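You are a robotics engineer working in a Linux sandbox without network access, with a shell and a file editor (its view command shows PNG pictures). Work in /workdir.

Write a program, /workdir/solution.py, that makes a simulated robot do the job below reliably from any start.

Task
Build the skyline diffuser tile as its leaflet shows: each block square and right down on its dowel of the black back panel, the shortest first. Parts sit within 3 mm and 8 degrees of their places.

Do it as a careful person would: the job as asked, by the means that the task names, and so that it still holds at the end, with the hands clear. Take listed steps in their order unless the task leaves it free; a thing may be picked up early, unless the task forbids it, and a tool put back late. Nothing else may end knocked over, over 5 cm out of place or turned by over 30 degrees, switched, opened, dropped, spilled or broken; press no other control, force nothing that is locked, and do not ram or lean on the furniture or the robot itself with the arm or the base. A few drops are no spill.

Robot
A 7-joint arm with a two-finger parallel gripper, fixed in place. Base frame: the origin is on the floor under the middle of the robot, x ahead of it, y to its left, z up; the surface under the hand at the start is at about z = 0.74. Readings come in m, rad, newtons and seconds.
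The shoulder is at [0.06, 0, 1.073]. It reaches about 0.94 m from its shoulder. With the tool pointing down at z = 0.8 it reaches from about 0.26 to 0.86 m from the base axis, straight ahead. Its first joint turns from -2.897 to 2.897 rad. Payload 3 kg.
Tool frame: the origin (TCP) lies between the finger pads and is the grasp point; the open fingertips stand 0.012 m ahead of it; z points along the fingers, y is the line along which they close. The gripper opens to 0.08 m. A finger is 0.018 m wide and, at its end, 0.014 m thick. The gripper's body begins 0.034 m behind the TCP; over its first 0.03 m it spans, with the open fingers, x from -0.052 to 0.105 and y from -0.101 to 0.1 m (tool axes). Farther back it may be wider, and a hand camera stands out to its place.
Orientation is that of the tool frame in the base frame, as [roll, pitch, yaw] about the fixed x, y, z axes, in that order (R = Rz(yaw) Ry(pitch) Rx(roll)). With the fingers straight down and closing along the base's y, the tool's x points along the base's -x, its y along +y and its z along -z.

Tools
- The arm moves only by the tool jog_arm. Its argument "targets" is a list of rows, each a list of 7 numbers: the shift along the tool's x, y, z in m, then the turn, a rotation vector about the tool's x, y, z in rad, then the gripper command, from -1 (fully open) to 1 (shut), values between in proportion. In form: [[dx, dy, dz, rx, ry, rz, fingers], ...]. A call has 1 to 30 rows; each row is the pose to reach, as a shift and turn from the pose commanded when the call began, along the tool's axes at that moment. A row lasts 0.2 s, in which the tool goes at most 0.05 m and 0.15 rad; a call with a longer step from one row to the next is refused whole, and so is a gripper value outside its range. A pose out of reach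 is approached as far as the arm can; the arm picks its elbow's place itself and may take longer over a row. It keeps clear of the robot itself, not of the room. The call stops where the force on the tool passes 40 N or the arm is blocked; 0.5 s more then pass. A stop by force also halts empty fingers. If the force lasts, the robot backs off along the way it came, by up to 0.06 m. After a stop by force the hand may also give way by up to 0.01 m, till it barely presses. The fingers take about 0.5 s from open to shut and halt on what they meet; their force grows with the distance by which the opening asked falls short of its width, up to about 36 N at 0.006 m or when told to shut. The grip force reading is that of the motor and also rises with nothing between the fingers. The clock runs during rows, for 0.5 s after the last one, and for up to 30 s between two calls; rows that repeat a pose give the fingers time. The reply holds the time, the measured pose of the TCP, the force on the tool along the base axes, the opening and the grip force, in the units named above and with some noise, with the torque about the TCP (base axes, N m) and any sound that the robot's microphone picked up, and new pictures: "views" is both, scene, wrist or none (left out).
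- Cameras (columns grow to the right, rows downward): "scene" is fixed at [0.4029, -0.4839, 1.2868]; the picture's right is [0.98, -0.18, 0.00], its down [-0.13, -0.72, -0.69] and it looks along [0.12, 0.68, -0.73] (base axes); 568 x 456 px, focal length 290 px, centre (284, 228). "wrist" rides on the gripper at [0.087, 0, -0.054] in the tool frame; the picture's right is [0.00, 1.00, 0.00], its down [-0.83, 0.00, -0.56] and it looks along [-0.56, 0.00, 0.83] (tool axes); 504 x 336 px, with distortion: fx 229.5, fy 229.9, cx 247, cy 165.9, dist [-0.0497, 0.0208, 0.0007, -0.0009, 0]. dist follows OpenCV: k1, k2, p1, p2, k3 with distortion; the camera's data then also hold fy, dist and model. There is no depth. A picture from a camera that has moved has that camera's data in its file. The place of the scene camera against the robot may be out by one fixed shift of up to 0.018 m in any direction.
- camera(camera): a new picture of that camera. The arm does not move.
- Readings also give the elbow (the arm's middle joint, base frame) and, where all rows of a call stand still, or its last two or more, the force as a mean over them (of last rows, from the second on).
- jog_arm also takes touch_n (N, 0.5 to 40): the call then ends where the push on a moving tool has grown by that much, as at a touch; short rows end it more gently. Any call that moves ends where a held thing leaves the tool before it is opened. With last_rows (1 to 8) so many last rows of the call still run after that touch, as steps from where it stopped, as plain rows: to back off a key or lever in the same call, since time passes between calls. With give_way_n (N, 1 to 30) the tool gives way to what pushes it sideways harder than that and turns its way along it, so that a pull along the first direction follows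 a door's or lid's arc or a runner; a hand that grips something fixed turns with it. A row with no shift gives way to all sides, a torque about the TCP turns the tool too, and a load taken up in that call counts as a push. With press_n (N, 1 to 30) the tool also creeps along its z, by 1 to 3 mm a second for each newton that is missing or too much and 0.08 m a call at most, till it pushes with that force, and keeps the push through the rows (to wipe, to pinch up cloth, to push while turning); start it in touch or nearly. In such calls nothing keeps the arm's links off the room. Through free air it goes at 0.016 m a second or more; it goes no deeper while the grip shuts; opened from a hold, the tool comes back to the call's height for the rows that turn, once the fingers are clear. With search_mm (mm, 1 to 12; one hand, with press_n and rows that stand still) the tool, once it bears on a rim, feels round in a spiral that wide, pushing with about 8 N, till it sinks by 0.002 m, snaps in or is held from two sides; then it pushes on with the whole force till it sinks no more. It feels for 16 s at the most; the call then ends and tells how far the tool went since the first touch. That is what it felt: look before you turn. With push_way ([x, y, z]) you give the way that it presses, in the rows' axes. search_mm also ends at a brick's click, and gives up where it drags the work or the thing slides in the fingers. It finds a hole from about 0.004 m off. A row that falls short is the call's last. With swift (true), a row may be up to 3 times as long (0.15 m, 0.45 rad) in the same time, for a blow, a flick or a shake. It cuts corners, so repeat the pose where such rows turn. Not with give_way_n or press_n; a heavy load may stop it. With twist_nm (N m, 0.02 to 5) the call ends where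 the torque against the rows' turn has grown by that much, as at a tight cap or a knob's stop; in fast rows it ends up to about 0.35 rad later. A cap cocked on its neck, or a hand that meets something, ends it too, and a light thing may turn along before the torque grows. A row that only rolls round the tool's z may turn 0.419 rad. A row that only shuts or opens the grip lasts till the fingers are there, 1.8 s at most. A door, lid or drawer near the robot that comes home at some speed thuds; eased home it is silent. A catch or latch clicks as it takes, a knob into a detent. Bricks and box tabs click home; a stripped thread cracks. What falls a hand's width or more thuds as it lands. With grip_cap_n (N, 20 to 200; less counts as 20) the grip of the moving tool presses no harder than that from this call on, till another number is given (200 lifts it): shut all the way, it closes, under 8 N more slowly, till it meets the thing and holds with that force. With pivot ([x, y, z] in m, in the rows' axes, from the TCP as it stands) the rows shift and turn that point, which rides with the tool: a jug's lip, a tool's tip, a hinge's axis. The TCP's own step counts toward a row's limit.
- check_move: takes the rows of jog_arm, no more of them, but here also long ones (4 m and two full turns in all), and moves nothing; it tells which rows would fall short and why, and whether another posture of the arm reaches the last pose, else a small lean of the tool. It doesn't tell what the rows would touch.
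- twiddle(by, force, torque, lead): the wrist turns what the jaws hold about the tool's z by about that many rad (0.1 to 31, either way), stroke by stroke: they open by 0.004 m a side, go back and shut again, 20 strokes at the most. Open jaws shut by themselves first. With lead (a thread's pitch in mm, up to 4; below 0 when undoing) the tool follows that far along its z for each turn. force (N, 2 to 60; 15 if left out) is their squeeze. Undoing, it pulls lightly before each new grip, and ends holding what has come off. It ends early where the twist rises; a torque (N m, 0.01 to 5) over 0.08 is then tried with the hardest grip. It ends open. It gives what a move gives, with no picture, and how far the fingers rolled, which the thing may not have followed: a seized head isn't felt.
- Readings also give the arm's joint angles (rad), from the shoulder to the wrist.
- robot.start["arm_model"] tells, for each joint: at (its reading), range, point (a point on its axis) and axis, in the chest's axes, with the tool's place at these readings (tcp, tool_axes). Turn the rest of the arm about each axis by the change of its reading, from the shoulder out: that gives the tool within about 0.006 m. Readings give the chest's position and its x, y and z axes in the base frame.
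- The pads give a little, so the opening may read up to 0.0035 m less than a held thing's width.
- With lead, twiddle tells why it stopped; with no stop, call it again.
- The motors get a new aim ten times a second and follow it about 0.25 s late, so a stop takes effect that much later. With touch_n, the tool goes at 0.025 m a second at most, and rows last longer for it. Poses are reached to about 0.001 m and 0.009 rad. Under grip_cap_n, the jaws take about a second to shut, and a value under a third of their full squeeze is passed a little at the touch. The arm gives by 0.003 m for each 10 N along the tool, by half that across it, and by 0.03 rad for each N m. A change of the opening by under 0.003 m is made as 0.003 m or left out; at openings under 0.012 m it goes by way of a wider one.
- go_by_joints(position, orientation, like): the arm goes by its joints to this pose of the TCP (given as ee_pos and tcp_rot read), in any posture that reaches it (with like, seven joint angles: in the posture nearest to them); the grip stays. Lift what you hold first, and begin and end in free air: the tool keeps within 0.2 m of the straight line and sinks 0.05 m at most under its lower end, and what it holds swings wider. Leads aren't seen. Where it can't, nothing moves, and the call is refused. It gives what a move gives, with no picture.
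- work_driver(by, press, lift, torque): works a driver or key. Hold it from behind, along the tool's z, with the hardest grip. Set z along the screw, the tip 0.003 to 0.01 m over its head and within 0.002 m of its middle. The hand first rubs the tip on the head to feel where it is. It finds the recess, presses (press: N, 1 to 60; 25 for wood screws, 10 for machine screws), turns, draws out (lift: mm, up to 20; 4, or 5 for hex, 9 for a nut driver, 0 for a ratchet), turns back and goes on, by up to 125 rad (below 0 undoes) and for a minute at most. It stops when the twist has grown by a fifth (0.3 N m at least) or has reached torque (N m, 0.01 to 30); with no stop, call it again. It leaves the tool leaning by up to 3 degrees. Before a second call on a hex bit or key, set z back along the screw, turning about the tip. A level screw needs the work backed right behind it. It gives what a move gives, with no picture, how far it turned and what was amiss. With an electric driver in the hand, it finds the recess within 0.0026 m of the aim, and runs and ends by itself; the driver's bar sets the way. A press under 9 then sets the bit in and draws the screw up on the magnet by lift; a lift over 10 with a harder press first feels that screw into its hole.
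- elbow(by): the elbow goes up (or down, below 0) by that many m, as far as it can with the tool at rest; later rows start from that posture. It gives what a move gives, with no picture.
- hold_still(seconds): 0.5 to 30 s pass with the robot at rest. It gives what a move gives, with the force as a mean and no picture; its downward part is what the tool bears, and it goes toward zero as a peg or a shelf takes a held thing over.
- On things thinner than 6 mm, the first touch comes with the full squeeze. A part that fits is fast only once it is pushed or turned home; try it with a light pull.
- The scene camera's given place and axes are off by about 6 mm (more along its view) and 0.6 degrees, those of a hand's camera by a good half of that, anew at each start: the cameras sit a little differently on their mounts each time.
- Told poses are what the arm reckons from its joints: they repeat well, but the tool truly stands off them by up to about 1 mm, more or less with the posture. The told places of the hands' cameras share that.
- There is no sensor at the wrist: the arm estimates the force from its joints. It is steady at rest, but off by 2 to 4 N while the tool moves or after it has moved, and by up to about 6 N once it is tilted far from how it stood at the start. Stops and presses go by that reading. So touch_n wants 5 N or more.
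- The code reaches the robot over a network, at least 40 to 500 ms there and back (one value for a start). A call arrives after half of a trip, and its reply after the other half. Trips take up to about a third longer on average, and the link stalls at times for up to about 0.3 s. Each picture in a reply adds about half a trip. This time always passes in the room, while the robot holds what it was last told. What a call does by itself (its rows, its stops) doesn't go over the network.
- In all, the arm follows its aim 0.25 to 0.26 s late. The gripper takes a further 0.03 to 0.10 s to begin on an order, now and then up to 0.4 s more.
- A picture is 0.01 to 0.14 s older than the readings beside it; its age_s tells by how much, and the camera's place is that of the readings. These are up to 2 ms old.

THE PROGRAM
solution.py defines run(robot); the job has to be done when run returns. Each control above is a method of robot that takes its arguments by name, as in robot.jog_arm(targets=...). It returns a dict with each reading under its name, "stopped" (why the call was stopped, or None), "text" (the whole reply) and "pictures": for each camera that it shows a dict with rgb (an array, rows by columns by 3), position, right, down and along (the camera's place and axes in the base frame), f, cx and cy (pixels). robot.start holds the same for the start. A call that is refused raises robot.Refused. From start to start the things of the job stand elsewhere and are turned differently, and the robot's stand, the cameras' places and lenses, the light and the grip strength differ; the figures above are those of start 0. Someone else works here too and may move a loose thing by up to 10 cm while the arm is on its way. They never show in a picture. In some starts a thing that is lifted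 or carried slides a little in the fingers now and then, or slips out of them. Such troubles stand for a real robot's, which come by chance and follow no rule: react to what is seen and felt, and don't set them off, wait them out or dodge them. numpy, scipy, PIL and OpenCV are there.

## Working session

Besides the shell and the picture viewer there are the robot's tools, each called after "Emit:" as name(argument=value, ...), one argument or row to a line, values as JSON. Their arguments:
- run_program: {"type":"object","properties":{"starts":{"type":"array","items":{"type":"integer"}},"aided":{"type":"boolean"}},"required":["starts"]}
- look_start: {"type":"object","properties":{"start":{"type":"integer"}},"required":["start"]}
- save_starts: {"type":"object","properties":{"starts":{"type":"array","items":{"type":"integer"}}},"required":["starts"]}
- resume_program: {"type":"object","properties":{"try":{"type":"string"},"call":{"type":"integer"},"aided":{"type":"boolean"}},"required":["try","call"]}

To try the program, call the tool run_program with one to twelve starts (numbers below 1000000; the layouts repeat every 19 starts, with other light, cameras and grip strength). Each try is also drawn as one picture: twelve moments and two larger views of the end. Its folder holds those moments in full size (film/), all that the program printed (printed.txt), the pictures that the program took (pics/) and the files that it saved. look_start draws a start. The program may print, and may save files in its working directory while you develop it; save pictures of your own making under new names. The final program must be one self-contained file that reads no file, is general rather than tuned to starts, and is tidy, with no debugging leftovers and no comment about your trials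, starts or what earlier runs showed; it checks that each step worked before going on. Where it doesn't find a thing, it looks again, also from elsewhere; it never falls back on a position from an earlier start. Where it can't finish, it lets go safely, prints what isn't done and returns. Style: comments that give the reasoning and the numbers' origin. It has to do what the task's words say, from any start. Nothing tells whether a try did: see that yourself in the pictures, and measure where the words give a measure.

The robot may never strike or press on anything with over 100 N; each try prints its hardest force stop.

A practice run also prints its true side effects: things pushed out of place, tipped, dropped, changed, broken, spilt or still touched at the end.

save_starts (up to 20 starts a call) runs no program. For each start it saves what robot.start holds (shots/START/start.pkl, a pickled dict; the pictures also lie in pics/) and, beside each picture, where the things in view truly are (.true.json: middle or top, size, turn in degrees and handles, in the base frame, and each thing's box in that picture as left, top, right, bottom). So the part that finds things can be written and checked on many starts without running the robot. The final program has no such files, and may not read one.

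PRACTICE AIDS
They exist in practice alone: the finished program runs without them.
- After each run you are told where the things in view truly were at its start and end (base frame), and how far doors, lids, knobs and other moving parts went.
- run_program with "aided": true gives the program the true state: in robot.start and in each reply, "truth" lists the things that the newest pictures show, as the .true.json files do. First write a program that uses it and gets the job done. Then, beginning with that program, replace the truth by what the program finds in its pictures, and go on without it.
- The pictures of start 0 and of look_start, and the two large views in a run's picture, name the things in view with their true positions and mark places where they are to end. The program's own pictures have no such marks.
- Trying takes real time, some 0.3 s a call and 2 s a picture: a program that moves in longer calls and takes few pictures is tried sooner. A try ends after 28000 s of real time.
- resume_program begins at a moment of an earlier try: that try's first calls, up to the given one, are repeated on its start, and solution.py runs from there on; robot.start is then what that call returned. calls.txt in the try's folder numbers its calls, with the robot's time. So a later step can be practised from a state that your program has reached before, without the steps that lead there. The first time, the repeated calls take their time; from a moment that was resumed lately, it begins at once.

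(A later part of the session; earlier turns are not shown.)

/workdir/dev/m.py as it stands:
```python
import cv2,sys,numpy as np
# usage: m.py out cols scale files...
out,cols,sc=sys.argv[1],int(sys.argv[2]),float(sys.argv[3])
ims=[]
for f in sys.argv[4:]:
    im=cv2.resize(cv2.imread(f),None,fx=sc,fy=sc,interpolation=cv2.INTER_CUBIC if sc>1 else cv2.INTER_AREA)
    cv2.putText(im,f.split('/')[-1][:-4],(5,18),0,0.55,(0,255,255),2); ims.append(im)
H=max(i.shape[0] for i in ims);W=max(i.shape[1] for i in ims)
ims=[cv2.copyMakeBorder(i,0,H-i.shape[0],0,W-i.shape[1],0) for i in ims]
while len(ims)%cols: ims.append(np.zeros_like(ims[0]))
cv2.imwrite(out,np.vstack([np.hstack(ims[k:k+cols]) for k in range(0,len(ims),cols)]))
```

```bash
cd /workdir/dev; cat parts/75_bench*
```

```text
# ------------------------------------------------------------------------------ the bench

def viewpoint(target, yaw, lean, distance):
    """The tool's pose that shows the target a little above the picture's middle, clear of the fingers."""
    axes = pointing_down(yaw, lean)
    sight = np.array([-np.sin(CAMERA_SLANT + 0.08), 0, np.cos(CAMERA_SLANT + 0.08)])
    return pose(target - axes @ (CAMERA + distance * sight), axes)


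class Bench:
    """What is known of the things on the table, and the looking that keeps it up to date."""

    def __init__(self, arm):
        self.arm = arm
        self.panel = None
        self.plan = {}              # slot: colour
        self.leaflets = []
        self.loose = []
        self.placed = {}            # slot: block
        self.down = set()           # slots whose blocks were seen from close by, or felt, to be right down
        self.held = None            # the block in the hand, with its pose in the tool frame
        self.last_seen = {}         # colour: where a block was when it was last lost sight of
        self.bare = 0               # over the grid, 1 where nothing unknown stands

    @property
    def table(self):
        return self.panel.top - PANEL[2] if self.panel else TABLE

    @property
    def blocks(self):
        return self.loose + list(self.placed.values())

    @property
    def things(self):
        """All that is known to be on the table, but for the dowels."""
        return self.blocks + self.leaflets + self.panel.clamps + [self.panel.board]

    def berths(self, margin):
        """The leaflets with a margin round them: they are light, and found to about 8 mm only."""
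        return [Box(leaflet.at, leaflet.size + 2 * margin) for leaflet in self.leaflets]

    def fixed(self, but=None):
        """The obstacles that cannot be cleared away."""
        return ([self.panel.table, self.panel.board] + self.panel.clamps + self.berths(0.01)
                + [self.placed.get(slot) or self.panel.dowel(slot) for slot in SLOTS if slot != but])

    def missing(self, colour):
        """How many blocks of the colour are not accounted for."""
        return list(self.plan.values()).count(colour) - sum(block.colour == colour for block in self.blocks)

    def forget(self, block):
        self.loose = [other for other in self.loose if other is not block]
        self.last_seen[block.colour] = block.centre * (1, 1, 0) + UP * self.table

    def stands(self, block):
        """Whether the block is upright on the table, hole down."""
        return block.tilt < 0.1 and abs(block.top - block.size[2] - self.table) < 0.005

    def misfit(self, slot, block):
        """How far a block is from its place in the slot: aside, too high, turned."""
        shift = block.centre - self.panel.seated(slot, block.colour).centre
        return np.hypot(*shift[:2]), shift[2], abs(wrap(heading(block.axes[:, 0]) - self.panel.yaw, np.pi / 2))

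    def faulty(self, slot):
        """Whether the block in the slot is not yet known to be right down and square."""
        return slot not in self.down or self.misfit(slot, self.placed[slot])[2] > SQUARE

    # --- Moving and looking

    def route(self, start, target, held):
        """Up, across and down: over the leaflets, and above any block, even one that was moved unseen."""
        parts = hand_parts(FULLY_OPEN) + [held] * (held is not None)
        layer = Box(pose(UP * self.table), (4, 4, 2 * max(HEIGHTS.values())))
        obstacles = [layer] + self.berths(0.02) + self.blocks       # the arm lags, and so cuts corners
        for height in np.arange(min(start[2, 3], target[2, 3]), self.table + 0.5, 0.01):
            up, over = (shifted(at, UP * max(height - at[2, 3], 0)) for at in (start, target))
            if clearances(np.array([up] + way(up, over, 0.04, 0.2)), parts, obstacles).min() > 0.015:
                break
        return up, over, target

    def travel(self, target):
        self.arm.go(*self.route(self.arm.aim, target, self.held))

    def view_from(self, targets):
        """A list with one view, from the first of the poses that the arm gets to; else an empty one."""
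        for target in targets:
            route = self.route(self.arm.aim, target, None)
            if self.arm.can_reach(*route):
                with suppress(Setback):
                    self.arm.go(*route)
                    return [self.arm.look()]
        return []

    def views_from(self, places, aside=0):
        """Views from those of the places, given in the panel's frame, that the arm gets to."""
        return [view for x, y, z, yaw, lean in places for view in
                self.view_from([pose(self.panel.point(x, y, z) + aside, pointing_down(self.panel.yaw + yaw, lean))])]

    def views_around(self, spot):
        """Up to four close views of a spot from all round, as the reach and the leaflets allow."""
        views = []
        for side in (3, 1.5, 0, -1.5):      # from 0.23 m, a pixel is a millimetre
            targets = np.array([viewpoint(spot, azimuth(spot) + side + aside, lean, distance)
                                for distance in (0.23, 0.3) for lean in (-0.15, 0.15, -0.4, 0.4)
                                for aside in (0, 0.35, -0.35)])
            usable = clearances(targets, hand_parts(FULLY_OPEN), self.berths(0.02) + self.blocks).min(1) > 0.02
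            usable &= (strain(targets, 0) < np.inf) & (posture(targets)[1] > 0.1)
            usable &= targets[:, 2, 3] > self.table + 0.13
            views += self.view_from(targets[usable & (self.overhang(targets) < 0.3)][:8])
        return views

    def screens(self, views, but=None, blind=()):
        """Per view, the known things, which may hide a block."""
        return [view.screen([box for box in self.things if box is not but], blind) for view in views]

    def screens_for_new(self, views, colour):
        """The same for a block that is not known yet: known things of its colour would be taken for it."""
        alike = [block for block in self.blocks if block.colour == colour]
        return self.screens(views, blind=alike + self.panel.clamps * (colour in ("white", "grey")))

    # --- The panel and the leaflet

    def find_panel(self):
        """Looks down on likely places, then sweeps the reach, until the panel is recognised."""
        arm = self.arm
        spots = [spot for camera in ("scene", "wrist")
                 for spot in spot_panel(View(arm.robot.start, camera), (0.4, 0), 0.7, 0.005)[:2]]
        places = [np.array([x, y, 0]) for _, x, y, _ in sorted(spots, reverse=True)]
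        sweep = [turn(angle * UP) @ (0.55, 0, 0) for angle in (0, 0.7, -0.7, 1.4, -1.4)]
        height = TABLE + 0.3        # above the leaflets, which stand 0.27 m high
        with suppress(Setback):
            arm.rise(max(height - arm.aim[2, 3], 0))
        while places or sweep:
            sweeping = not places
            near = (places or sweep).pop(0)
            yaw = azimuth(near)
            target = pose(near + UP * height - 0.03 * turn(yaw * UP)[:, 0], pointing_down(yaw, 0.35))
            for view in self.view_from([target]):
                self.panel = recognise_panel(view, near)
                if self.panel:
                    return view
                if sweeping:
                    places += [np.array([x, y, 0]) for _, x, y, _ in spot_panel(view, near, 0.35, 0.005)[:1]]
        raise GiveUp("the back panel was not found")

    def calibrate(self, views):
        """Settles the panel's pose and the hand camera's mount."""
        mount_leeway = [0.005] * 3 + [0.01] * 3     # a little over the error that the robot states
        self.panel, share = fit_panel(views, self.panel, [0.01, 0.01, 0.003, 0, 0, 0.03], mount_leeway,
                                      (8, 5, 3, 2, 1.5))
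        print("panel", self.panel.at[:3, 3].round(4), round(self.panel.yaw, 4), round(share, 2))  #D
        if share < 0.6:
            raise GiveUp("the pictures of the back panel do not agree")
        # Pictures from above tell the height to 2 mm only, so the stated one is kept if they allow it.
        if abs(self.table - TABLE) < 0.004:
            level = Panel(shifted(self.panel.at, UP * (TABLE - self.table)))
            self.panel, _ = fit_panel(views, level, [0.01, 0.01, 0, 0, 0, 0.03], mount_leeway, (4, 2, 1.5))
        self.arm.mount = views[0].mount

    def survey(self):
        """Finds the panel, calibrates the camera on it, reads the leaflet and finds the blocks."""
        wide = [self.find_panel()] + self.views_from(OVERVIEW + READING_PLACES[:1])
        self.calibrate(wide + self.views_from(CALIBRATION_PLACES))
        further = (view for place in READING_PLACES[1:] for view in self.views_from([place]))
        for view in itertools.chain(reversed(wide), further):
            reading = read_leaflet(view, self.panel)
            if reading:
                break
        else:
            raise GiveUp("the leaflet could not be read")
        self.plan, self.leaflets = reading[0], [reading[1]]
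        self.loose = self.standing_blocks(wide)
        self.leaflets += other_leaflets(wide[-1], self.panel, self.loose + self.leaflets)
        print("plan", " ".join(self.plan.values()), "leaflets", len(self.leaflets), "blocks", len(self.loose))  #D
        self.find_missing(wide)

    def note_bare_table(self, views):
        """Marks the places where these views show the table, or things that are known."""
        known = [box.corners for box in self.blocks + self.panel.clamps + [self.panel.board]]
        for view in views:
            mask = np.maximum(view.wood, view.cover(known, 3)) * view.clear()
            self.bare = np.maximum(self.bare, sample(mask, view.project(self.whole_grid)))

    def is_bare(self, points):
        """Whether some view saw the table, or known things only, under each point."""
        return sample(self.bare, (points - self.whole_grid[0, 0])[..., 1::-1] / CELL) > 0.5

    def overhang(self, tools):
        """For each pose, the share of the hand and wrist that is over places where anything may stand."""
        points = np.r_[lattice(np.linspace(-0.055, 0.055, 6), np.linspace(-0.11, 0.11, 12), [-0.034]),
                       lattice((0.08, 0.11), (-0.02, 0.02), [-0.034]),
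                       lattice((-0.05, 0.05), (-0.05, 0.05), (-0.15, -0.25))]
        return 1 - self.is_bare(points @ np.swapaxes(tools[:, :3, :3], 1, 2) + tools[:, None, :3, 3]).mean(1)

    # --- The blocks

    def grid(self, centre, reach):
        """Points on the table round the centre."""
        ticks = np.arange(-reach, reach, CELL)
        return (lattice(ticks, ticks, [self.table]) + centre * (1, 1, 0)).reshape(len(ticks), len(ticks), 3)

    @cached_property
    def whole_grid(self):
        """As much of the table as the overviews show."""
        return self.grid(self.panel.point(-0.05, -0.08), 0.5)

    def standing_blocks(self, views):
        """The missing blocks, as far as these views show them standing on the table."""
        rated = []
        for colour in filter(self.missing, HEIGHTS):
            screens = self.screens_for_new(views, colour)
            rated += [resting_block(views, screens, colour, spot, lying=False)
                      for spot in colour_spots(views, screens, colour, HEIGHTS[colour], self.whole_grid)
                      if min(box.distance(spot) for box in self.leaflets + self.panel.clamps) > 0.01]
        found = []
        for block, sure in sorted(rated, key=lambda entry: -entry[1]):
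            free = all(other.distance(block.centre) > 0.015 for other in found + self.blocks)
            if sure > SURE and free and sum(b.colour == block.colour for b in found) < self.missing(block.colour):
                found.append(block)
                print("  standing", block.colour, block.centre.round(3), round(sure, 2))  #D
            elif sure > 0.2 and free:  #D
                print("  rejected", block.colour, block.centre.round(3), round(sure, 2))  #D
        return found

    def unexplained_spots(self, views):
        """Patches of the missing blocks' colours, on the table, that no known thing accounts for."""
        # A spot is on the table if there is table on two opposite sides of it.
        sides = 0.06 * compass(8, np.pi)
        for colour in filter(self.missing, HEIGHTS):
            screens = self.screens_for_new(views, colour)
            spots = [spot for spot in colour_spots(views, screens, colour, SIDE, self.whole_grid)
                     if np.any(self.is_bare(spot + sides) & self.is_bare(spot - sides))
                     and min(box.distance(spot) for box in self.leaflets) > 0]
            for spot in spots[:4]:
                yield colour, spot - UP * SIDE / 2

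    def is_gone(self, views, block):
        """Whether the views should show most of a block where it was last seen, but lack its edges."""
        screens = self.screens(views, block)
        shown = rate_poses(views, screens, block.colour, block.at[None])[1][0]
        share = fit_block(views, screens, block, [0.002, 0.002, 0.001, 0, 0, 0.03])[1]
        if shown > 0.7 and share < 0.65: print("  gone?", block.colour, block.centre.round(3), round(share, 2), round(shown, 2))  #D
        return shown > 0.7 and share < 0.45

    def forget_moved(self, views):
        for block in [block for block in self.loose if self.is_gone(views, block)]:
            self.forget(block)

    def measure_placed(self, views, slot):
        """Finds how a block sits on its dowel. Returns whether it is there; None if the views do not tell."""
        block = self.placed[slot]
        screens = self.screens(views, block)
        seated = self.panel.seated(slot, block.colour)
        leeway = [0.0005, 0.0005, 0.004, 0, 0, 0.05]        # the dowel leaves it 0.6 mm of play
        fitted, share = fit_block(views, screens, seated, leeway, (5, 3, 2, 1.5))
        if share < 0.7:         # it may be turned, or stand proud, by more than the fit reaches
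            poses = variations(seated.at, lattice([0], [0], np.arange(0, 0.012, 0.002)),
                               lattice([0], [0], np.radians(np.arange(-45, 45, 3))))
            other = fit_block(views, screens, best_pose(views, screens, block.colour, poses), leeway)
            if other[1] > share + 0.15:
                fitted, share = other
        shown = rate_poses(views, screens, block.colour, fitted.at[None])[1][0]
        print("  seated", slot, (difference(seated.at, fitted.at) * 1000).round(1)[[0, 1, 2, 5]], "shown %.2f share %.2f" % (shown, share))  #D
        if shown < 0.15 or 0.4 < share < 0.6:       # mostly hidden among taller ones
            return None
        if share > 0.5:
            block.at = fitted.at
        return share > 0.5

    def inspect_tile(self):
        """Measures the blocks on the panel again; those that have left their dowels are forgotten."""
        views = self.views_from(TILE_PLACES) if self.placed else []
        if not views:
            return
        gone = {slot for slot in self.placed if self.measure_placed(views, slot) is False}
        if any(map(self.missing, HEIGHTS)):     # a missing block may lie on top of those that were pressed home
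            gone -= self.down
        for slot in gone:
            self.forget(self.placed.pop(slot))
        # From so far, a block's height shows to about 2.5 mm.
        self.down = {slot for slot in self.down - gone if self.misfit(slot, self.placed[slot])[1] < 0.005}

    def search(self, aside=0):
        """Brings everything up to date after a setback."""
        self.arm.unwind()
        self.inspect_tile()
        views = self.views_from(OVERVIEW, aside)
        if views:
            self.forget_moved(views)
            self.find_missing(views, aside)

    def hunt(self, colour):
        """Searches again, from other places each time, for a block that has not turned up."""
        missing = self.missing(colour)
        for aside in 0.08 * compass(3):
            self.search(aside)
            if self.missing(colour) < missing:
                return
        raise GiveUp(f"the next {colour} block cannot be found")

    def find_missing(self, views, aside=0):
        """Follows up the leads that the views give; if blocks are still missing, looks further out."""
        self.note_bare_table(views)
        tried = []
        for places in ((), OUTSKIRTS):
            if any(map(self.missing, HEIGHTS)):
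                more = self.views_from(places, aside)
                self.note_bare_table(more)
                views = views + more
                standing = [(block.colour, block.centre) for block in self.standing_blocks(views)]
                remembered = list(self.last_seen.items())
                for colour, spot in itertools.chain(standing, self.unexplained_spots(views), remembered):
                    if self.missing(colour) and all(c != colour or np.linalg.norm(s - spot) > 0.04 for c, s in tried):
                        tried.append((colour, spot))
                        self.examine(colour, spot)

    def examine(self, colour, spot):
        """Looks closely at a spot, and notes the block that is there, however it lies."""
        views = self.views_around(spot)
        print("  examine", colour, spot.round(3), len(views))  #D
        if len(views) < 2:
            return
        self.forget_moved(views)
        block, sure = self.locate(views, colour, spot)
        if sure < SURE:
            return
        # The end with the hole is the lower one. A plain face varies by under 0.07, a hole by over 0.15.
        screens = self.screens(views)
        lower, upper = (hole_shows(views, screens, block, end) for end in (-1, 1))
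        print("    holes", lower, upper)  #D
        if (upper or 0.11) > (lower or 0.11):
            block.at = block.at @ pose(axes=turn([np.pi, 0, 0]))
        print("    found", colour, block.centre.round(4), block.axes[:, 2].round(2), round(sure, 2))  #D
        for slot in SLOTS:
            aside, high, _ = self.misfit(slot, block)
            if self.plan[slot] == colour and block.tilt < 0.1 and aside < 0.003 and high < 0.009:
                self.placed[slot] = block       # it has fallen onto its dowel
                return
        self.loose.append(block)

    def locate(self, views, colour, spot):
        """The pose of a block near the spot, but for which end is which; and the certainty."""
        screens, for_new = self.screens(views), self.screens_for_new(views, colour)
        grid = self.grid(spot, 0.1)
        # It may stand or lie on the table; or stand on the panel, down on a dowel or on top of one.
        rests = ((SIDE, True), (HEIGHTS[colour], False), (HEIGHTS[colour] + PANEL[2], False),
                 (HEIGHTS[colour] + PANEL[2] + DOWEL[2], False))
        rated = [resting_block(views, screens, colour, top, lying) for height, lying in rests
                 for top in colour_spots(views, for_new, colour, height, grid)[:2]]
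        print("    rated", [round(float(s), 2) for _, s in rated])  #D

        def best_possible():
            possible = [(block, sure) for block, sure in rated if self.is_possible(block)]
            return max(possible, key=lambda entry: entry[1], default=(None, 0))

        if best_possible()[1] < 2 * SURE:       # none of these fits really well; it may lean on something
            # Free to take any pose, these always fit a little better.
            rated += [(block, sure - 0.05) for block, sure in
                      tumbled_blocks(views, for_new, colour, grid, self.things + [self.panel.table])]
            print("    tumbled", round(max(s for _, s in rated[-10:]), 2))  #D
        return best_possible()

    def is_possible(self, block):
        """Whether a block can rest there: it touches something, but is not inside anything."""
        solids, dowels = (clearances(np.eye(4)[None], [block], boxes).min()
                          for boxes in (self.things + [self.panel.table], [self.panel.dowel(s) for s in SLOTS]))
        # A neighbour may have been shoved by a few mm since it was measured; a dowel may be in the hole.
        return solids > -0.008 and min(solids, dowels) < 0.005
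```

```bash
cd /workdir/dev; cat parts/60_arm* parts/70_plan*
```

```text
# ------------------------------------------------------------------------------ the arm

def azimuth(position):
    """The direction in which the arm points to reach a position."""
    return heading(position - SHOULDER)


def twist(at):
    """The hand's yaw against the arm's direction, counted as the last joint can turn it.

    That joint's range lets the hand turn from about -120 to +210 degrees.
    """
    yaw = heading(at[..., :3, 1]) - np.pi / 2
    return wrap(yaw - azimuth(at[..., :3, 3]) - np.pi / 4) + np.pi / 4


def way(start, end, step, angle):
    """Poses along a straight line, at most step and angle apart, starting and ending gently."""
    yaws = [twist(at) + azimuth(at[:3, 3]) for at in (start, end)]
    leans = [turn(-yaw * UP) @ at[:3, :3] for yaw, at in zip(yaws, (start, end))]
    shift, spin = end[:3, 3] - start[:3, 3], yaws[1] - yaws[0]
    tip = turn_vector(leans[1] @ leans[0].T)
    # The eased pace peaks at 1.5 times its mean.
    count = int(1.5 * max(np.linalg.norm(shift) / step, (abs(spin) + np.linalg.norm(tip)) / angle)) + 1
    shares = [s * s * (3 - 2 * s) for s in np.arange(1, count + 1) / count]
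    return [pose(start[:3, 3] + s * shift, turn((yaws[0] + s * spin) * UP) @ turn(s * tip) @ leans[0])
            for s in shares]


class Arm:
    """Moves the tool to poses in the base frame, and notices when a held block is lost."""

    def __init__(self, robot):
        self.robot = robot
        self.reply = robot.start
        self.aim = self.tool        # rows count from the commanded pose, so that is kept track of
        self.opening = FULLY_OPEN
        self.holding = False
        self.at_limit = False       # whether the last move fell short
        self.mount = np.eye(4)

    @property
    def tool(self):
        return tool_pose(self.reply)

    def rows(self, poses):
        """The poses as rows for jog_arm."""
        rows, before = [], np.zeros(3)
        for at in poses:
            step = np.linalg.inv(self.aim) @ at
            spin = turn_vector(step[:3, :3])
            # Past half a turn the vector has to grow on, or the hand would go back the other way.
            before = min(spin, spin - 2 * np.pi * unit(spin), key=lambda vector: np.linalg.norm(vector - before))
            rows.append(np.r_[step[:3, 3], before, 1 - 2 * self.opening / FULLY_OPEN].tolist())
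        return rows

    def jog(self, poses, **options):
        """Runs through the poses. Returns False if the hand met something on the way."""
        for first in range(0, len(poses), 20):      # a call takes 30 rows at most
            part = poses[first:first + 20]
            self.reply = self.robot.jog_arm(targets=self.rows(part), **options)
            self.at_limit = "out of reach" in self.reply["text"]
            self.aim = self.tool if self.reply["stopped"] or self.at_limit else part[-1]
            if self.holding and (self.reply["width"] < SIDE / 2 or "left the tool" in self.reply["text"]):
                self.holding = False
                raise Setback("the block slipped out of the fingers")
            if self.at_limit:
                raise Setback("a pose was out of reach")
            if self.reply["stopped"]:
                return False
        return True

    def move(self, poses):
        """A move that should meet nothing; two rows at rest let the arm catch up with its aim."""
        if not self.jog(poses + poses[-1:] * 2):
            raise Setback("a move was stopped: " + self.reply["stopped"])

    def go(self, *targets):
        """A brisk move through free air, from one target to the next."""
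        step = 0.035 if self.holding else 0.045     # a row may go 0.05 m and turn 0.15 rad
        self.move([at for start, end in zip((self.aim,) + targets, targets) for at in way(start, end, step, 0.14)])
        # Joint friction leaves the tool a little off its aim, any way round. Leaning towards the
        # readings evens that out and keeps the reckoned aim from drifting.
        self.aim = nudged(self.aim, 0.4 * difference(self.aim, self.tool))
        self.lift_elbow()

    def glide(self, target):
        """A slow move next to other things. It takes out the error that the readings show."""
        self.move(way(self.aim, nudged(self.aim, difference(self.tool, target)), 0.015, 0.05))

    def rise(self, by):
        self.move(way(self.aim, shifted(self.aim, UP * by), 0.02, 0.05))

    def feel(self, shifts, force=TOUCH, step=0.0025):
        """A slow move through shifts from the present aim. Returns False if it ends at a touch."""
        shifts = np.r_[np.zeros((1, 3)), np.atleast_2d(shifts)]
        poses = [shifted(self.aim, shift) for start, end in zip(shifts, shifts[1:])
                 for shift in np.linspace(start, end, int(np.linalg.norm(end - start) / step) + 2)[1:]]
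        return self.jog(poses + poses[-1:], touch_n=force)

    def set_fingers(self, opening):
        self.opening, self.holding = opening, False
        with suppress(Setback):     # the fingers work even with the arm at a limit
            self.jog([self.aim] * 3)        # they take 0.5 s

    def lift_elbow(self):
        """The elbow drifts aside as the arm works, and the third joint winds up with it."""
        if abs(self.reply["joint angles"][2]) > 0.4:
            self.reply = self.robot.elbow(by=0.3)

    def unwind(self):
        """Brings an arm that is wound up, or at a limit, back to its plain posture, high over the table."""
        # The third and fifth joints are near 0 in that posture; 1.3 is about half way to their stops.
        if max(abs(self.reply["joint angles"][joint]) for joint in (2, 4)) < 1.3 and not self.at_limit:
            return
        with suppress(Setback):     # the hand may swing wide on this way, so it rises first if it can
            self.rise(max(TABLE + 0.35 - self.aim[2, 3], 0))
        yaw = azimuth(self.tool[:3, 3])
        with suppress(self.robot.Refused):
            self.reply = self.robot.go_by_joints(position=(turn(yaw * UP) @ (0.45, 0, TABLE + 0.4)).tolist(),
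                                                 orientation=[np.pi, 0, float(wrap(yaw + np.pi))],
                                                 like=[float(yaw), 0, 0, 2, 0, 1.3, 0])
            self.aim, self.at_limit = self.tool, False
        print("  unwound", np.round(self.reply["joint angles"], 1))  #D

    def can_reach(self, *targets):
        """Whether the arm can go through these poses, one after the other, from where it is."""
        poses = [at for start, end in zip((self.aim,) + targets, targets) for at in way(start, end, 1.0, 1.5)]
        with suppress(self.robot.Refused):      # more turning in all than can be checked
            return "would fall short" not in self.robot.check_move(targets=self.rows(poses))["text"]
        return False

    def look(self):
        """A view from the hand camera."""
        picture = self.robot.camera(camera="wrist")
        return View({**self.reply, **picture}, mount=self.mount)


# ------------------------------------------------------------------------------ planning grips

def hand_parts(opening):
    """The hand as boxes in the tool frame, from the robot's description and its pictures."""
    spans = [((-0.052, 0.052), (-0.102, 0.102), (-0.10, -0.034)),       # the gripper's body
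             ((0.052, 0.106), (-0.025, 0.025), (-0.08, -0.034)),        # the camera on its stalk
             ((-0.065, 0.065), (-0.09, 0.09), (-0.30, -0.10))]          # the wrist, with its handle
    for side in (-1, 1):
        for thickness, along in ((0.015, (-0.002, FINGERTIP)), (0.026, (-0.034, -0.002))):
            spans.append(((-0.0095, 0.0095), sorted(side * (opening / 2 + np.array([0, thickness]))), along))
    return [Box(pose(np.mean(span, 1)), np.ptp(span, axis=1)) for span in np.array(spans)]


def posture(poses):
    """For tool poses, with the elbow up: how far the wrist is from the shoulder, and how far it is bent.

    From the arm's model: the wrist lies 0.207 m behind the TCP and 0.088 m aside, at best towards
    the shoulder. The links are 0.327 and 0.393 m long; the forearm's axis runs 0.21 rad below its link.
    """
    along = poses[..., :3, 2]
    flange = poses[..., :3, 3] - 0.207 * along - SHOULDER
    wrist = flange - 0.088 * unit(flange - np.sum(flange * along, -1, keepdims=True) * along)
    stretch = np.linalg.norm(wrist, axis=-1)
    corner = np.arccos(np.clip((stretch ** 2 + 0.393 ** 2 - 0.327 ** 2) / (2 * 0.393 * stretch), -1, 1))
    forearm = np.arcsin(unit(wrist)[..., 2]) - corner - 0.21
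    return stretch, forearm - np.arctan2(along[..., 2], np.sum(along * unit(wrist * (1, 1, 0)), -1))


def strain(poses, rise=0.14):
    """The cost of tool poses for the arm, if it also has to rise from them.

    The stretch can run from 0.21 to 0.72 m. The wrist bends back to -0.58; but at 0 two of its
    joints line up, and there the arm tends to wind itself up.
    """
    lean, turned = np.arccos(np.clip(-poses[..., 2, 2], -1, 1)), twist(poses)
    stretches, bends = zip(*(posture(pose(UP * rise * share) @ poses) for share in (0, 0.5, 1)))
    far, near, bend = stretches[0], np.min(stretches, axis=0), np.min(bends, axis=0)
    # The last stretch before each limit costs more and more. Past a lean of 60 degrees the wrist
    # would come down to the table.
    cost = ((lean / 0.5) ** 2 + 0.15 * turned ** 2 + 6 * np.maximum(0.2 - bend, 0)
            + 40 * (np.maximum(far - 0.67, 0) + np.maximum(0.26 - near, 0)))
    possible = (lean < 1.06) & (far < 0.713) & (near > 0.22) & (bend > -0.5) & (turned > -1.9) & (turned < 3.35)
    return np.where(possible, cost, np.inf)


def grips(block):
    """The tool's poses in the block's frame that hold two opposite sides, and their costs."""
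    # The hand may come from any side in the pads' plane, and grip either end, lightly or deeply.
    tips = np.radians(np.arange(0, 360, 10))
    ends = block.size[2] / 2 - np.array([-0.001, 0.003, 0.010, 0.018])
    poses = np.array([pose((x, 0, z), pointing_down(0, tip))
                      for x, z, tip in lattice((-0.01, 0, 0.01), np.r_[ends, -ends], tips)])
    shape = block.moved_to(np.eye(4))
    poses = poses[clearances(poses, hand_parts(FULLY_OPEN)[:3], [shape])[:, 0] > 0.006]
    pad = lattice(np.linspace(-0.008, 0.008, 5), [0], np.linspace(-0.011, 0.011, 12))
    covered = np.mean(shape.distance(pad @ np.swapaxes(poses[:, :3, :3], 1, 2) + poses[:, None, :3, 3]) < 0, 1)
    # A full pad holds best, but a deep grip hides more of the block from the camera.
    buried = np.maximum(-shape.distance(poses[:, :3, 3]) - 0.012, 0)
    poses, cost = poses[covered > 0.4], (4 * (1 - covered) + 100 * buried)[covered > 0.4]
    return np.concatenate([quarter @ poses for quarter in QUARTER_TURNS]), np.tile(cost, 4)


def presses(block):
    """As grips, but for the tips of the shut fingers resting on the middle of the uppermost face."""
    top = apply(block.at, FACE_NORMALS[np.argmax(FACE_NORMALS @ block.axes[2])] * block.size / 2)
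    poses = []
    for yaw, lean in lattice(np.arange(12) * np.pi / 6, np.arange(-2, 4) * 0.3):
        axes = pointing_down(yaw, lean)
        poses.append(pose(top - axes @ (-0.009 * np.sign(lean), 0, FINGERTIP), axes))       # their lowest edge
    return np.linalg.inv(block.at) @ np.array(poses), np.zeros(len(poses))


@dataclass
class Task:
    """Any one of some blocks is to come to any one of some goals."""
    action: Callable        # carries out the move that is chosen
    blocks: list
    goals: list             # of (the block's pose, cost)
    slot: tuple = None      # if the goals are on the panel
    pressing: bool = False  # with the fingertips on the block, instead of a grip


@dataclass
class Move:
    """A way to do a task."""
    cost: float
    task: Task
    block: Box
    grip: np.ndarray        # the tool's pose in the block's frame
    opening: float          # of the fingers on the way down to the block
    goal: np.ndarray        # the block's pose at the end
    in_way: list            # loose blocks that have to be cleared away first

    @property
    def ends(self):
        """The tool's poses at the start and at the goal."""
        return [self.block.at @ self.grip, self.goal @ self.grip]


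class Planner:
    """Rates the ways to move one block among the other things. A cost of 1 is a lean of 30 degrees."""

    def __init__(self, bench, block, slot=None, pinned=()):
        self.bench, self.block = bench, block
        self.fixed = bench.fixed(but=slot)
        self.loose = [other for other in bench.loose if other is not block]
        # Clearing a block away costs more than any awkward grip; the pinned ones have to stay.
        self.clearing = [np.inf if other in pinned else 15 for other in self.loose]

    def rate(self, at, holds, opening):
        """The costs of holds on the block at poses (one of the two, or both), and the loose blocks in the way."""
        tools = at @ holds
        # A grip off the block's middle has to bear its weight with the pads' twist.
        cost = strain(tools) + 60 * np.linalg.norm((tools - at)[:, :2, 3], axis=1)
        in_way = np.zeros((len(tools), len(self.loose)), bool)
        some = np.flatnonzero(cost < np.inf)
        gaps = clearances(tools[some], hand_parts(opening), self.fixed + self.loose)
        # Fixed things are known to about 1 mm and loose ones to 2 or 3, so the hand needs 2.5 and
        # 5 mm of room, and likes 15.
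        in_way[some] = gaps[:, len(self.fixed):] < 0.005
        cost[some] += np.sum(np.clip(1 - gaps / 0.015, 0, 1) ** 2, 1)
        cost += np.where(in_way, self.clearing, 0).sum(1)
        cost[some[gaps[:, :len(self.fixed)].min(1) < 0.0025]] = np.inf
        # Things that are not part of the kit are known only as places where no table was seen.
        cost[some] += np.minimum(40 * self.bench.overhang(tools[some]), 3)
        return cost, in_way

    def costs_to_stand_up(self, poses):
        """What it would cost to take the block up again from each pose, with a grip that can stand it upright."""
        holds, cost = grips(self.block)
        leans = np.arccos(np.clip(-holds[:, 2, 2], -1, 1))
        holds, cost = holds[leans < 1], (cost + (leans / 0.5) ** 2)[leans < 1]
        return [min(np.min(cost + self.rate(at, holds, OPENINGS[1])[0]), 40) for at in poses]

    def moves(self, task):
        """The ways to do the task with this block."""
        block = self.block
        holds, cost = presses(block) if task.pressing else grips(block)
        *openings, release = (0, 0, 0) if task.pressing else (*OPENINGS, RELEASE)
        # A wide opening forgives more, a narrow one fits between things.
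        wide, narrow = (self.rate(block.at, holds, opening) for opening in openings)
        use_wide = wide[0] < narrow[0] + 0.5
        cost = cost + np.where(use_wide, wide[0], narrow[0] + 0.5)
        in_way = np.where(use_wide[:, None], wide[1], narrow[1])
        some = np.flatnonzero(cost < np.inf)
        for goal, goal_cost in task.goals:      # the best 25 for each leave enough to fall back on
            there, in_way_there = self.rate(goal, holds[some], release)
            total = cost[some] + there + goal_cost
            for k in np.argsort(total)[:25]:
                if total[k] < np.inf:
                    yield Move(total[k], task, block, holds[some[k]], openings[not use_wide[some[k]]], goal,
                               list(itertools.compress(self.loose, in_way[some[k]] | in_way_there[k])))
```

```bash
cd /workdir/dev; cat t7.py t40.py lib.py edit1.py brief.sh; ls ../runs/024_start2007 ../runs/024_start2007/pics | head -50; head -c 2500 ../runs/024_start2007/printed.txt
```

```text
from lib import *
import time
def prep(d):
    L=load_run(d); views=[]; last=None; T={}
    for name,kw,r in L:
        if name=='jog_arm': last=r
        if name=='camera': views.append(View({**last,**r}))
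        for t in r.get('truth',[]): T[(t['name'],tuple(t['centre']))]=t
    views=views[:8]
    b=spot_panel(views[0],(0.45,0.2),0.5,0.005)[0]
    panel=recognise_panel(views[0],b[1:3])
    panel,share=fit_panel(views, panel, [0.01, 0.01, 0.003, 0, 0, 0.03], [0.005] * 3 + [0.01] * 3, (8, 5, 3, 2, 1.5))
    return views,panel,list(T.values())
if __name__=='__main__':
  ext=[]
  for d in sorted(glob.glob('/workdir/runs/00[67]_*')):
    views,panel,T=prep(d); t0=time.time()
    V=views[:3]; M=[v.clear() for v in V]; cell=0.003
    xs,ys=np.arange(-.36,.30,cell),np.arange(-.52,.40,cell)
    grid=apply(panel.at,lattice(xs,ys,[-PANEL[2]])).reshape(len(xs),len(ys),3)
    good=[];bad=[];errs=[]
    for c in HEIGHTS:
        tt=[t for t in T if t['name'].startswith(c+' diff')]
        ext+=[apply(np.linalg.inv(panel.at),t['centre'])[:2] for t in tt]
        for p in colour_spots(V,M,c,HEIGHTS[c],grid,cell):
            b,share=resting_block(V,M,c,p,False); sc,sh=rate_block(V,M,b)
            t=min(tt,key=lambda t:np.linalg.norm(b.centre-t['centre'])); e=b.centre-t['centre']
            if np.linalg.norm(e)<0.006: good.append((round(sc,2),round(share,2),c)); errs.append(np.r_[e*1000,np.degrees(wrap(heading(b.axes[:,0])-np.radians(t['yaw']),np.pi/2))])
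            else: bad.append((round(sc,2),round(share,2),c))
    f=lambda l:' '.join('%.2f/%.2f%s'%(a,b,c[:2]) for a,b,c in l)
    print(d[-7:],len(good),'good',f(sorted(good)[:3]),'| bad',len(bad),f(sorted(bad)[::-1][:3]),'| err',np.abs(errs).max(0).round(1),'%.1fs'%(time.time()-t0))
  print(np.min(ext,0),np.max(ext,0))
from lib import *
import lib
L=load_run('/workdir/runs/023_start7')
yaw=np.radians(-42+90)
foot=np.array([.625,.647,.74])-.0965*turn(yaw*UP)[:,0]
true=Box(pose(foot,turn(yaw*UP)@turn([0,LEAFLET_LEAN,0]))@pose(LEAFLET*(.5,0,.5)),LEAFLET)
prev=None
for i,(n,kw,r) in enumerate(L[:110]):
    if n=='jog_arm' and prev is not None:
        rows=np.array(kw['targets']); P=np.array([prev@pose(x[:3],turn(x[3:6])) for x in rows])
        g=np.array([clearances(P,[p],[true])[:,0] for p in hand_parts(r['width'])[:3]])
        if g.min()<.03: print(i,round(r['time']),'part',np.unravel_index(g.argmin(),g.shape),(g.min(1)*1000).round(0),np.round(r['ft_force'],1))
    if 'ee_pos' in r and n!='check_move': prev=tool_pose(r)
views=[View({**L[i-1][2],**[x[2] for x in L[:i] if 'ee_pos' in x[2] and x[0]!='check_move'][-1],**r}) for i,(n,kw,r) in enumerate(L[:40]) if n=='camera']
import re
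txt=open('/workdir/runs/023_start7/printed.txt').read()
print(txt.strip().split('\n')[0])
m=re.search(r'panel \[(.*)\] (\S+)',txt); panel=Panel(pose(np.array(m[1].split(),float),turn(float(m[2])*UP)))
for v in views[:4]:
    q=read_leaflet(v,panel)
    if q: print((apply(np.linalg.inv(true.at),q[1].centre)*1000).round(0), np.degrees(difference(true.at,q[1].at)[5]))
import glob,pickle,os,sys,json
for f in sorted(glob.glob('/workdir/dev/parts/*.py')):
    exec(compile(open(f).read(),f,'exec'))
def shot(i): return pickle.load(open(f'/workdir/shots/{i}/start.pkl','rb'))
def load_run(d):
    """list of (name, kwargs, reply) with rgb attached"""
    L=pickle.load(open(d+'/log.pkl','rb'))
    files={c:sorted(glob.glob(d+f'/pics/*_{c}.png'),key=lambda f:int(f.split('/')[-1].split('_')[0])) for c in('wrist','scene')}; n={'wrist':0,'scene':0}
    for name,kw,r in L:
        for c,p in r.get('pictures',{}).items():
            p['file']=files[c][n[c]]; p['rgb']=cv2.imread(files[c][n[c]])[...,::-1]; n[c]+=1
    return L
import sys
def sub(f, a, b, n=1):
    p='/workdir/dev/parts/'+f; s=open(p).read()
    if s.count(a)!=n: print('MISMATCH',f,s.count(a),a[:70]); return
    open(p,'w').write(s.replace(a,b))
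#!/bin/sh
# condensed log: plain moves are shortened to one word each
grep -v '^$' $1/printed.txt | grep -v -E '^  (standing|width|sight|held|seated|rejected)|^   rest|^   pressed 20|^panel|^plan|^    rated' | python3 -c "
import sys,re
out=''
for l in sys.stdin:
    l=l.rstrip(); m=re.match(r'(move|press) (\w+) cost (\S+) lean (\S+) (\S+) .*\] \S+ \[(.*)\] (\d+)',l)
    if m: out+=' %s%s%s'%('P:'*(m[1]=='press'),m[2][0],m[3])+('/L%s,%s'%(m[4],m[5]))*(float(m[4])+float(m[5])>45)+('!'+m[6].replace(chr(39),''))*bool(m[6])+('#'+m[7])*(m[7]!='0')
    elif l.startswith('    '): out+=' |'+re.sub(r'(\.\d\d\d)\d+',r'\1',re.sub(r' +',' ',l))[:90]
    else: out+='\n'+re.sub(r' +',' ',l.replace('Looking again:','>>'))[:110]
print(out)"
../runs/024_start2007:
calls.txt
film
film.png
log.pkl
pics
printed.txt
solution.py

../runs/024_start2007/pics:
000_scene.json
000_scene.png
000_wrist.json
000_wrist.png
004_wrist.json
004_wrist.png
008_wrist.json
008_wrist.png
012_wrist.json
012_wrist.png
015_wrist.json
015_wrist.png
020_wrist.json
020_wrist.png
025_wrist.json
025_wrist.png
029_wrist.json
029_wrist.png
034_wrist.json
034_wrist.png
040_wrist.json
040_wrist.png
043_wrist.json
043_wrist.png
049_wrist.json
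049_wrist.png
055_wrist.json
055_wrist.png
063_wrist.json
063_wrist.png
068_wrist.json
068_wrist.png
076_wrist.json
076_wrist.png
080_wrist.json
080_wrist.png
083_wrist.json
083_wrist.png
087_wrist.json
087_wrist.png
panel [0.5408 0.0348 0.7538] 0.0002 0.97
  standing orange [0.435 0.151 0.762] 0.86
  standing teal [ 0.34  -0.083  0.769] 0.85
  standing orange [ 0.549 -0.189  0.762] 0.84
  standing teal [0.672 0.243 0.769] 0.79
  standing grey [ 0.546 -0.314  0.777] 0.75
  standing white [0.416 0.07  0.754] 0.7
  standing white [0.583 0.291 0.754] 0.66
  standing brown [0.507 0.217 0.784] 0.63
  standing grey [0.321 0.191 0.777] 0.47
plan white orange grey teal brown teal brown white orange grey leaflets 1 blocks 9
  examine brown [0.264 0.259 0.76 ] 2
    rated [0.01, 0.05, 0.02, 0.01, 0.01, 0.02, 0.03, 0.01]
    tumbled 0.06
  examine brown [ 0.909 -0.245  0.76 ] 1
  examine brown [ 0.267 -0.236  0.76 ] 2
    rated [0.01, 0.02, 0.01, 0.03, 0.01, 0.03, 0.02, 0.02]
    tumbled 0.05
  examine brown [ 0.27  -0.473  0.76 ] 1
  examine brown [0.99  0.265 0.76 ] 0
  examine brown [0.774 0.025 0.76 ] 2
    rated [0.02, 0.02, 0.02, 0.03, 0.0, 0.0, 0.01, 0.01]
    tumbled 0.01
  examine brown [0.981 0.313 0.76 ] 0
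move white cost 4.0 lean 0 0 twist 75 76 [0.    0.    0.015] 0.068 [] 0
  sight [  0.1   0.   -0.  -11.8] share 0.86
  sight [-0.4 -0.3 -0.  -7.7] share 0.79
  sight [ 0.2  1.1 -0.   4.3] share 0.81
  width 0.0391 40.2
  held [-0.  -0.3  1.5 -0.2 53.7 -0.3] share 0.46
  slid? [0.1, -0.4, 10.2, 0.5, 8.6, -1.1] share 0.98
   rest [ 0.3  0.3 -0.7] [-2.  1.  1.]
   pressed 20 -1.1
  seated (0, 0) [  0.5   0.2  -1.2 -11.2] shown 1.00 share 0.94
move white cost 22.2 lean 0 0 twist -56 86 [0.    0.    0.015] 0.068 ['brown'] 0
move brown cost 1.9 lean 0 0 twist 18 -45 [0.    0.    0.034] 0.068 [] 0
  sight [ -0.2  -0.1  -0.  -19.6] share 1.00
  sight [ 0.2  0.1 -0.  17.9] share 0.78
  sight [ 0.1 -0.1 -0.   2.1] share 0.81
  width 0.0400 40.2
  held [-1.6  0.6  0.7 -0.3  9.7 -0.4] share 1.00
  examine brown [ 0.381 -0.246  0.784] 4
    rated [0.01, 0.0, 0.41, 0.01, 0.03, 0.0, 0.03, 0.02]
    tumbled 0.39
    holes None 0.04104292754554502
    found brown [ 0.3802 -0.2436  0.784 ] [ 0. -0.  1.] 0.41
move white cost 6.2 lean 0 0 twist -56 86 [0.    0.    0.015] 0.068 [] 0
  sight [ -0.3  -0.1  -0.  -13.7] share 0.86
  sight [ 1.4 -0.8 -0.  10.1] share 0.89
  sight [-0.3 -0.1 -0.  -9.9] share 0.81
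  width 0.0391 40.4
  held [ 0.7 -0.2  0.3 -2.1 -9.7  0.5] share 1.00
   rest [ 0.  -0.   0.1] [-3.  4. -1.]
   pressed 20 -0.2
  seated (1, 2) [ 0.3 -0.  -0.7  1.1] shown 1.00 share 0.98
move orange cost 1.2 lean 0 0 twist -70 81 [0.    0.    0.011] 0.068 [] 0
  sight [-0.1 -0.6 -0. 
```

```bash
cd /workdir/dev; R=../runs/024_start2007/pics; python3 m.py /tmp/a.png 2 1.4 $R/000_scene.png $R/004_wrist.png $R/008_wrist.png $R/012_wrist.png $R/015_wrist.png $R/020_wrist.png
```

```text
(no output)
```

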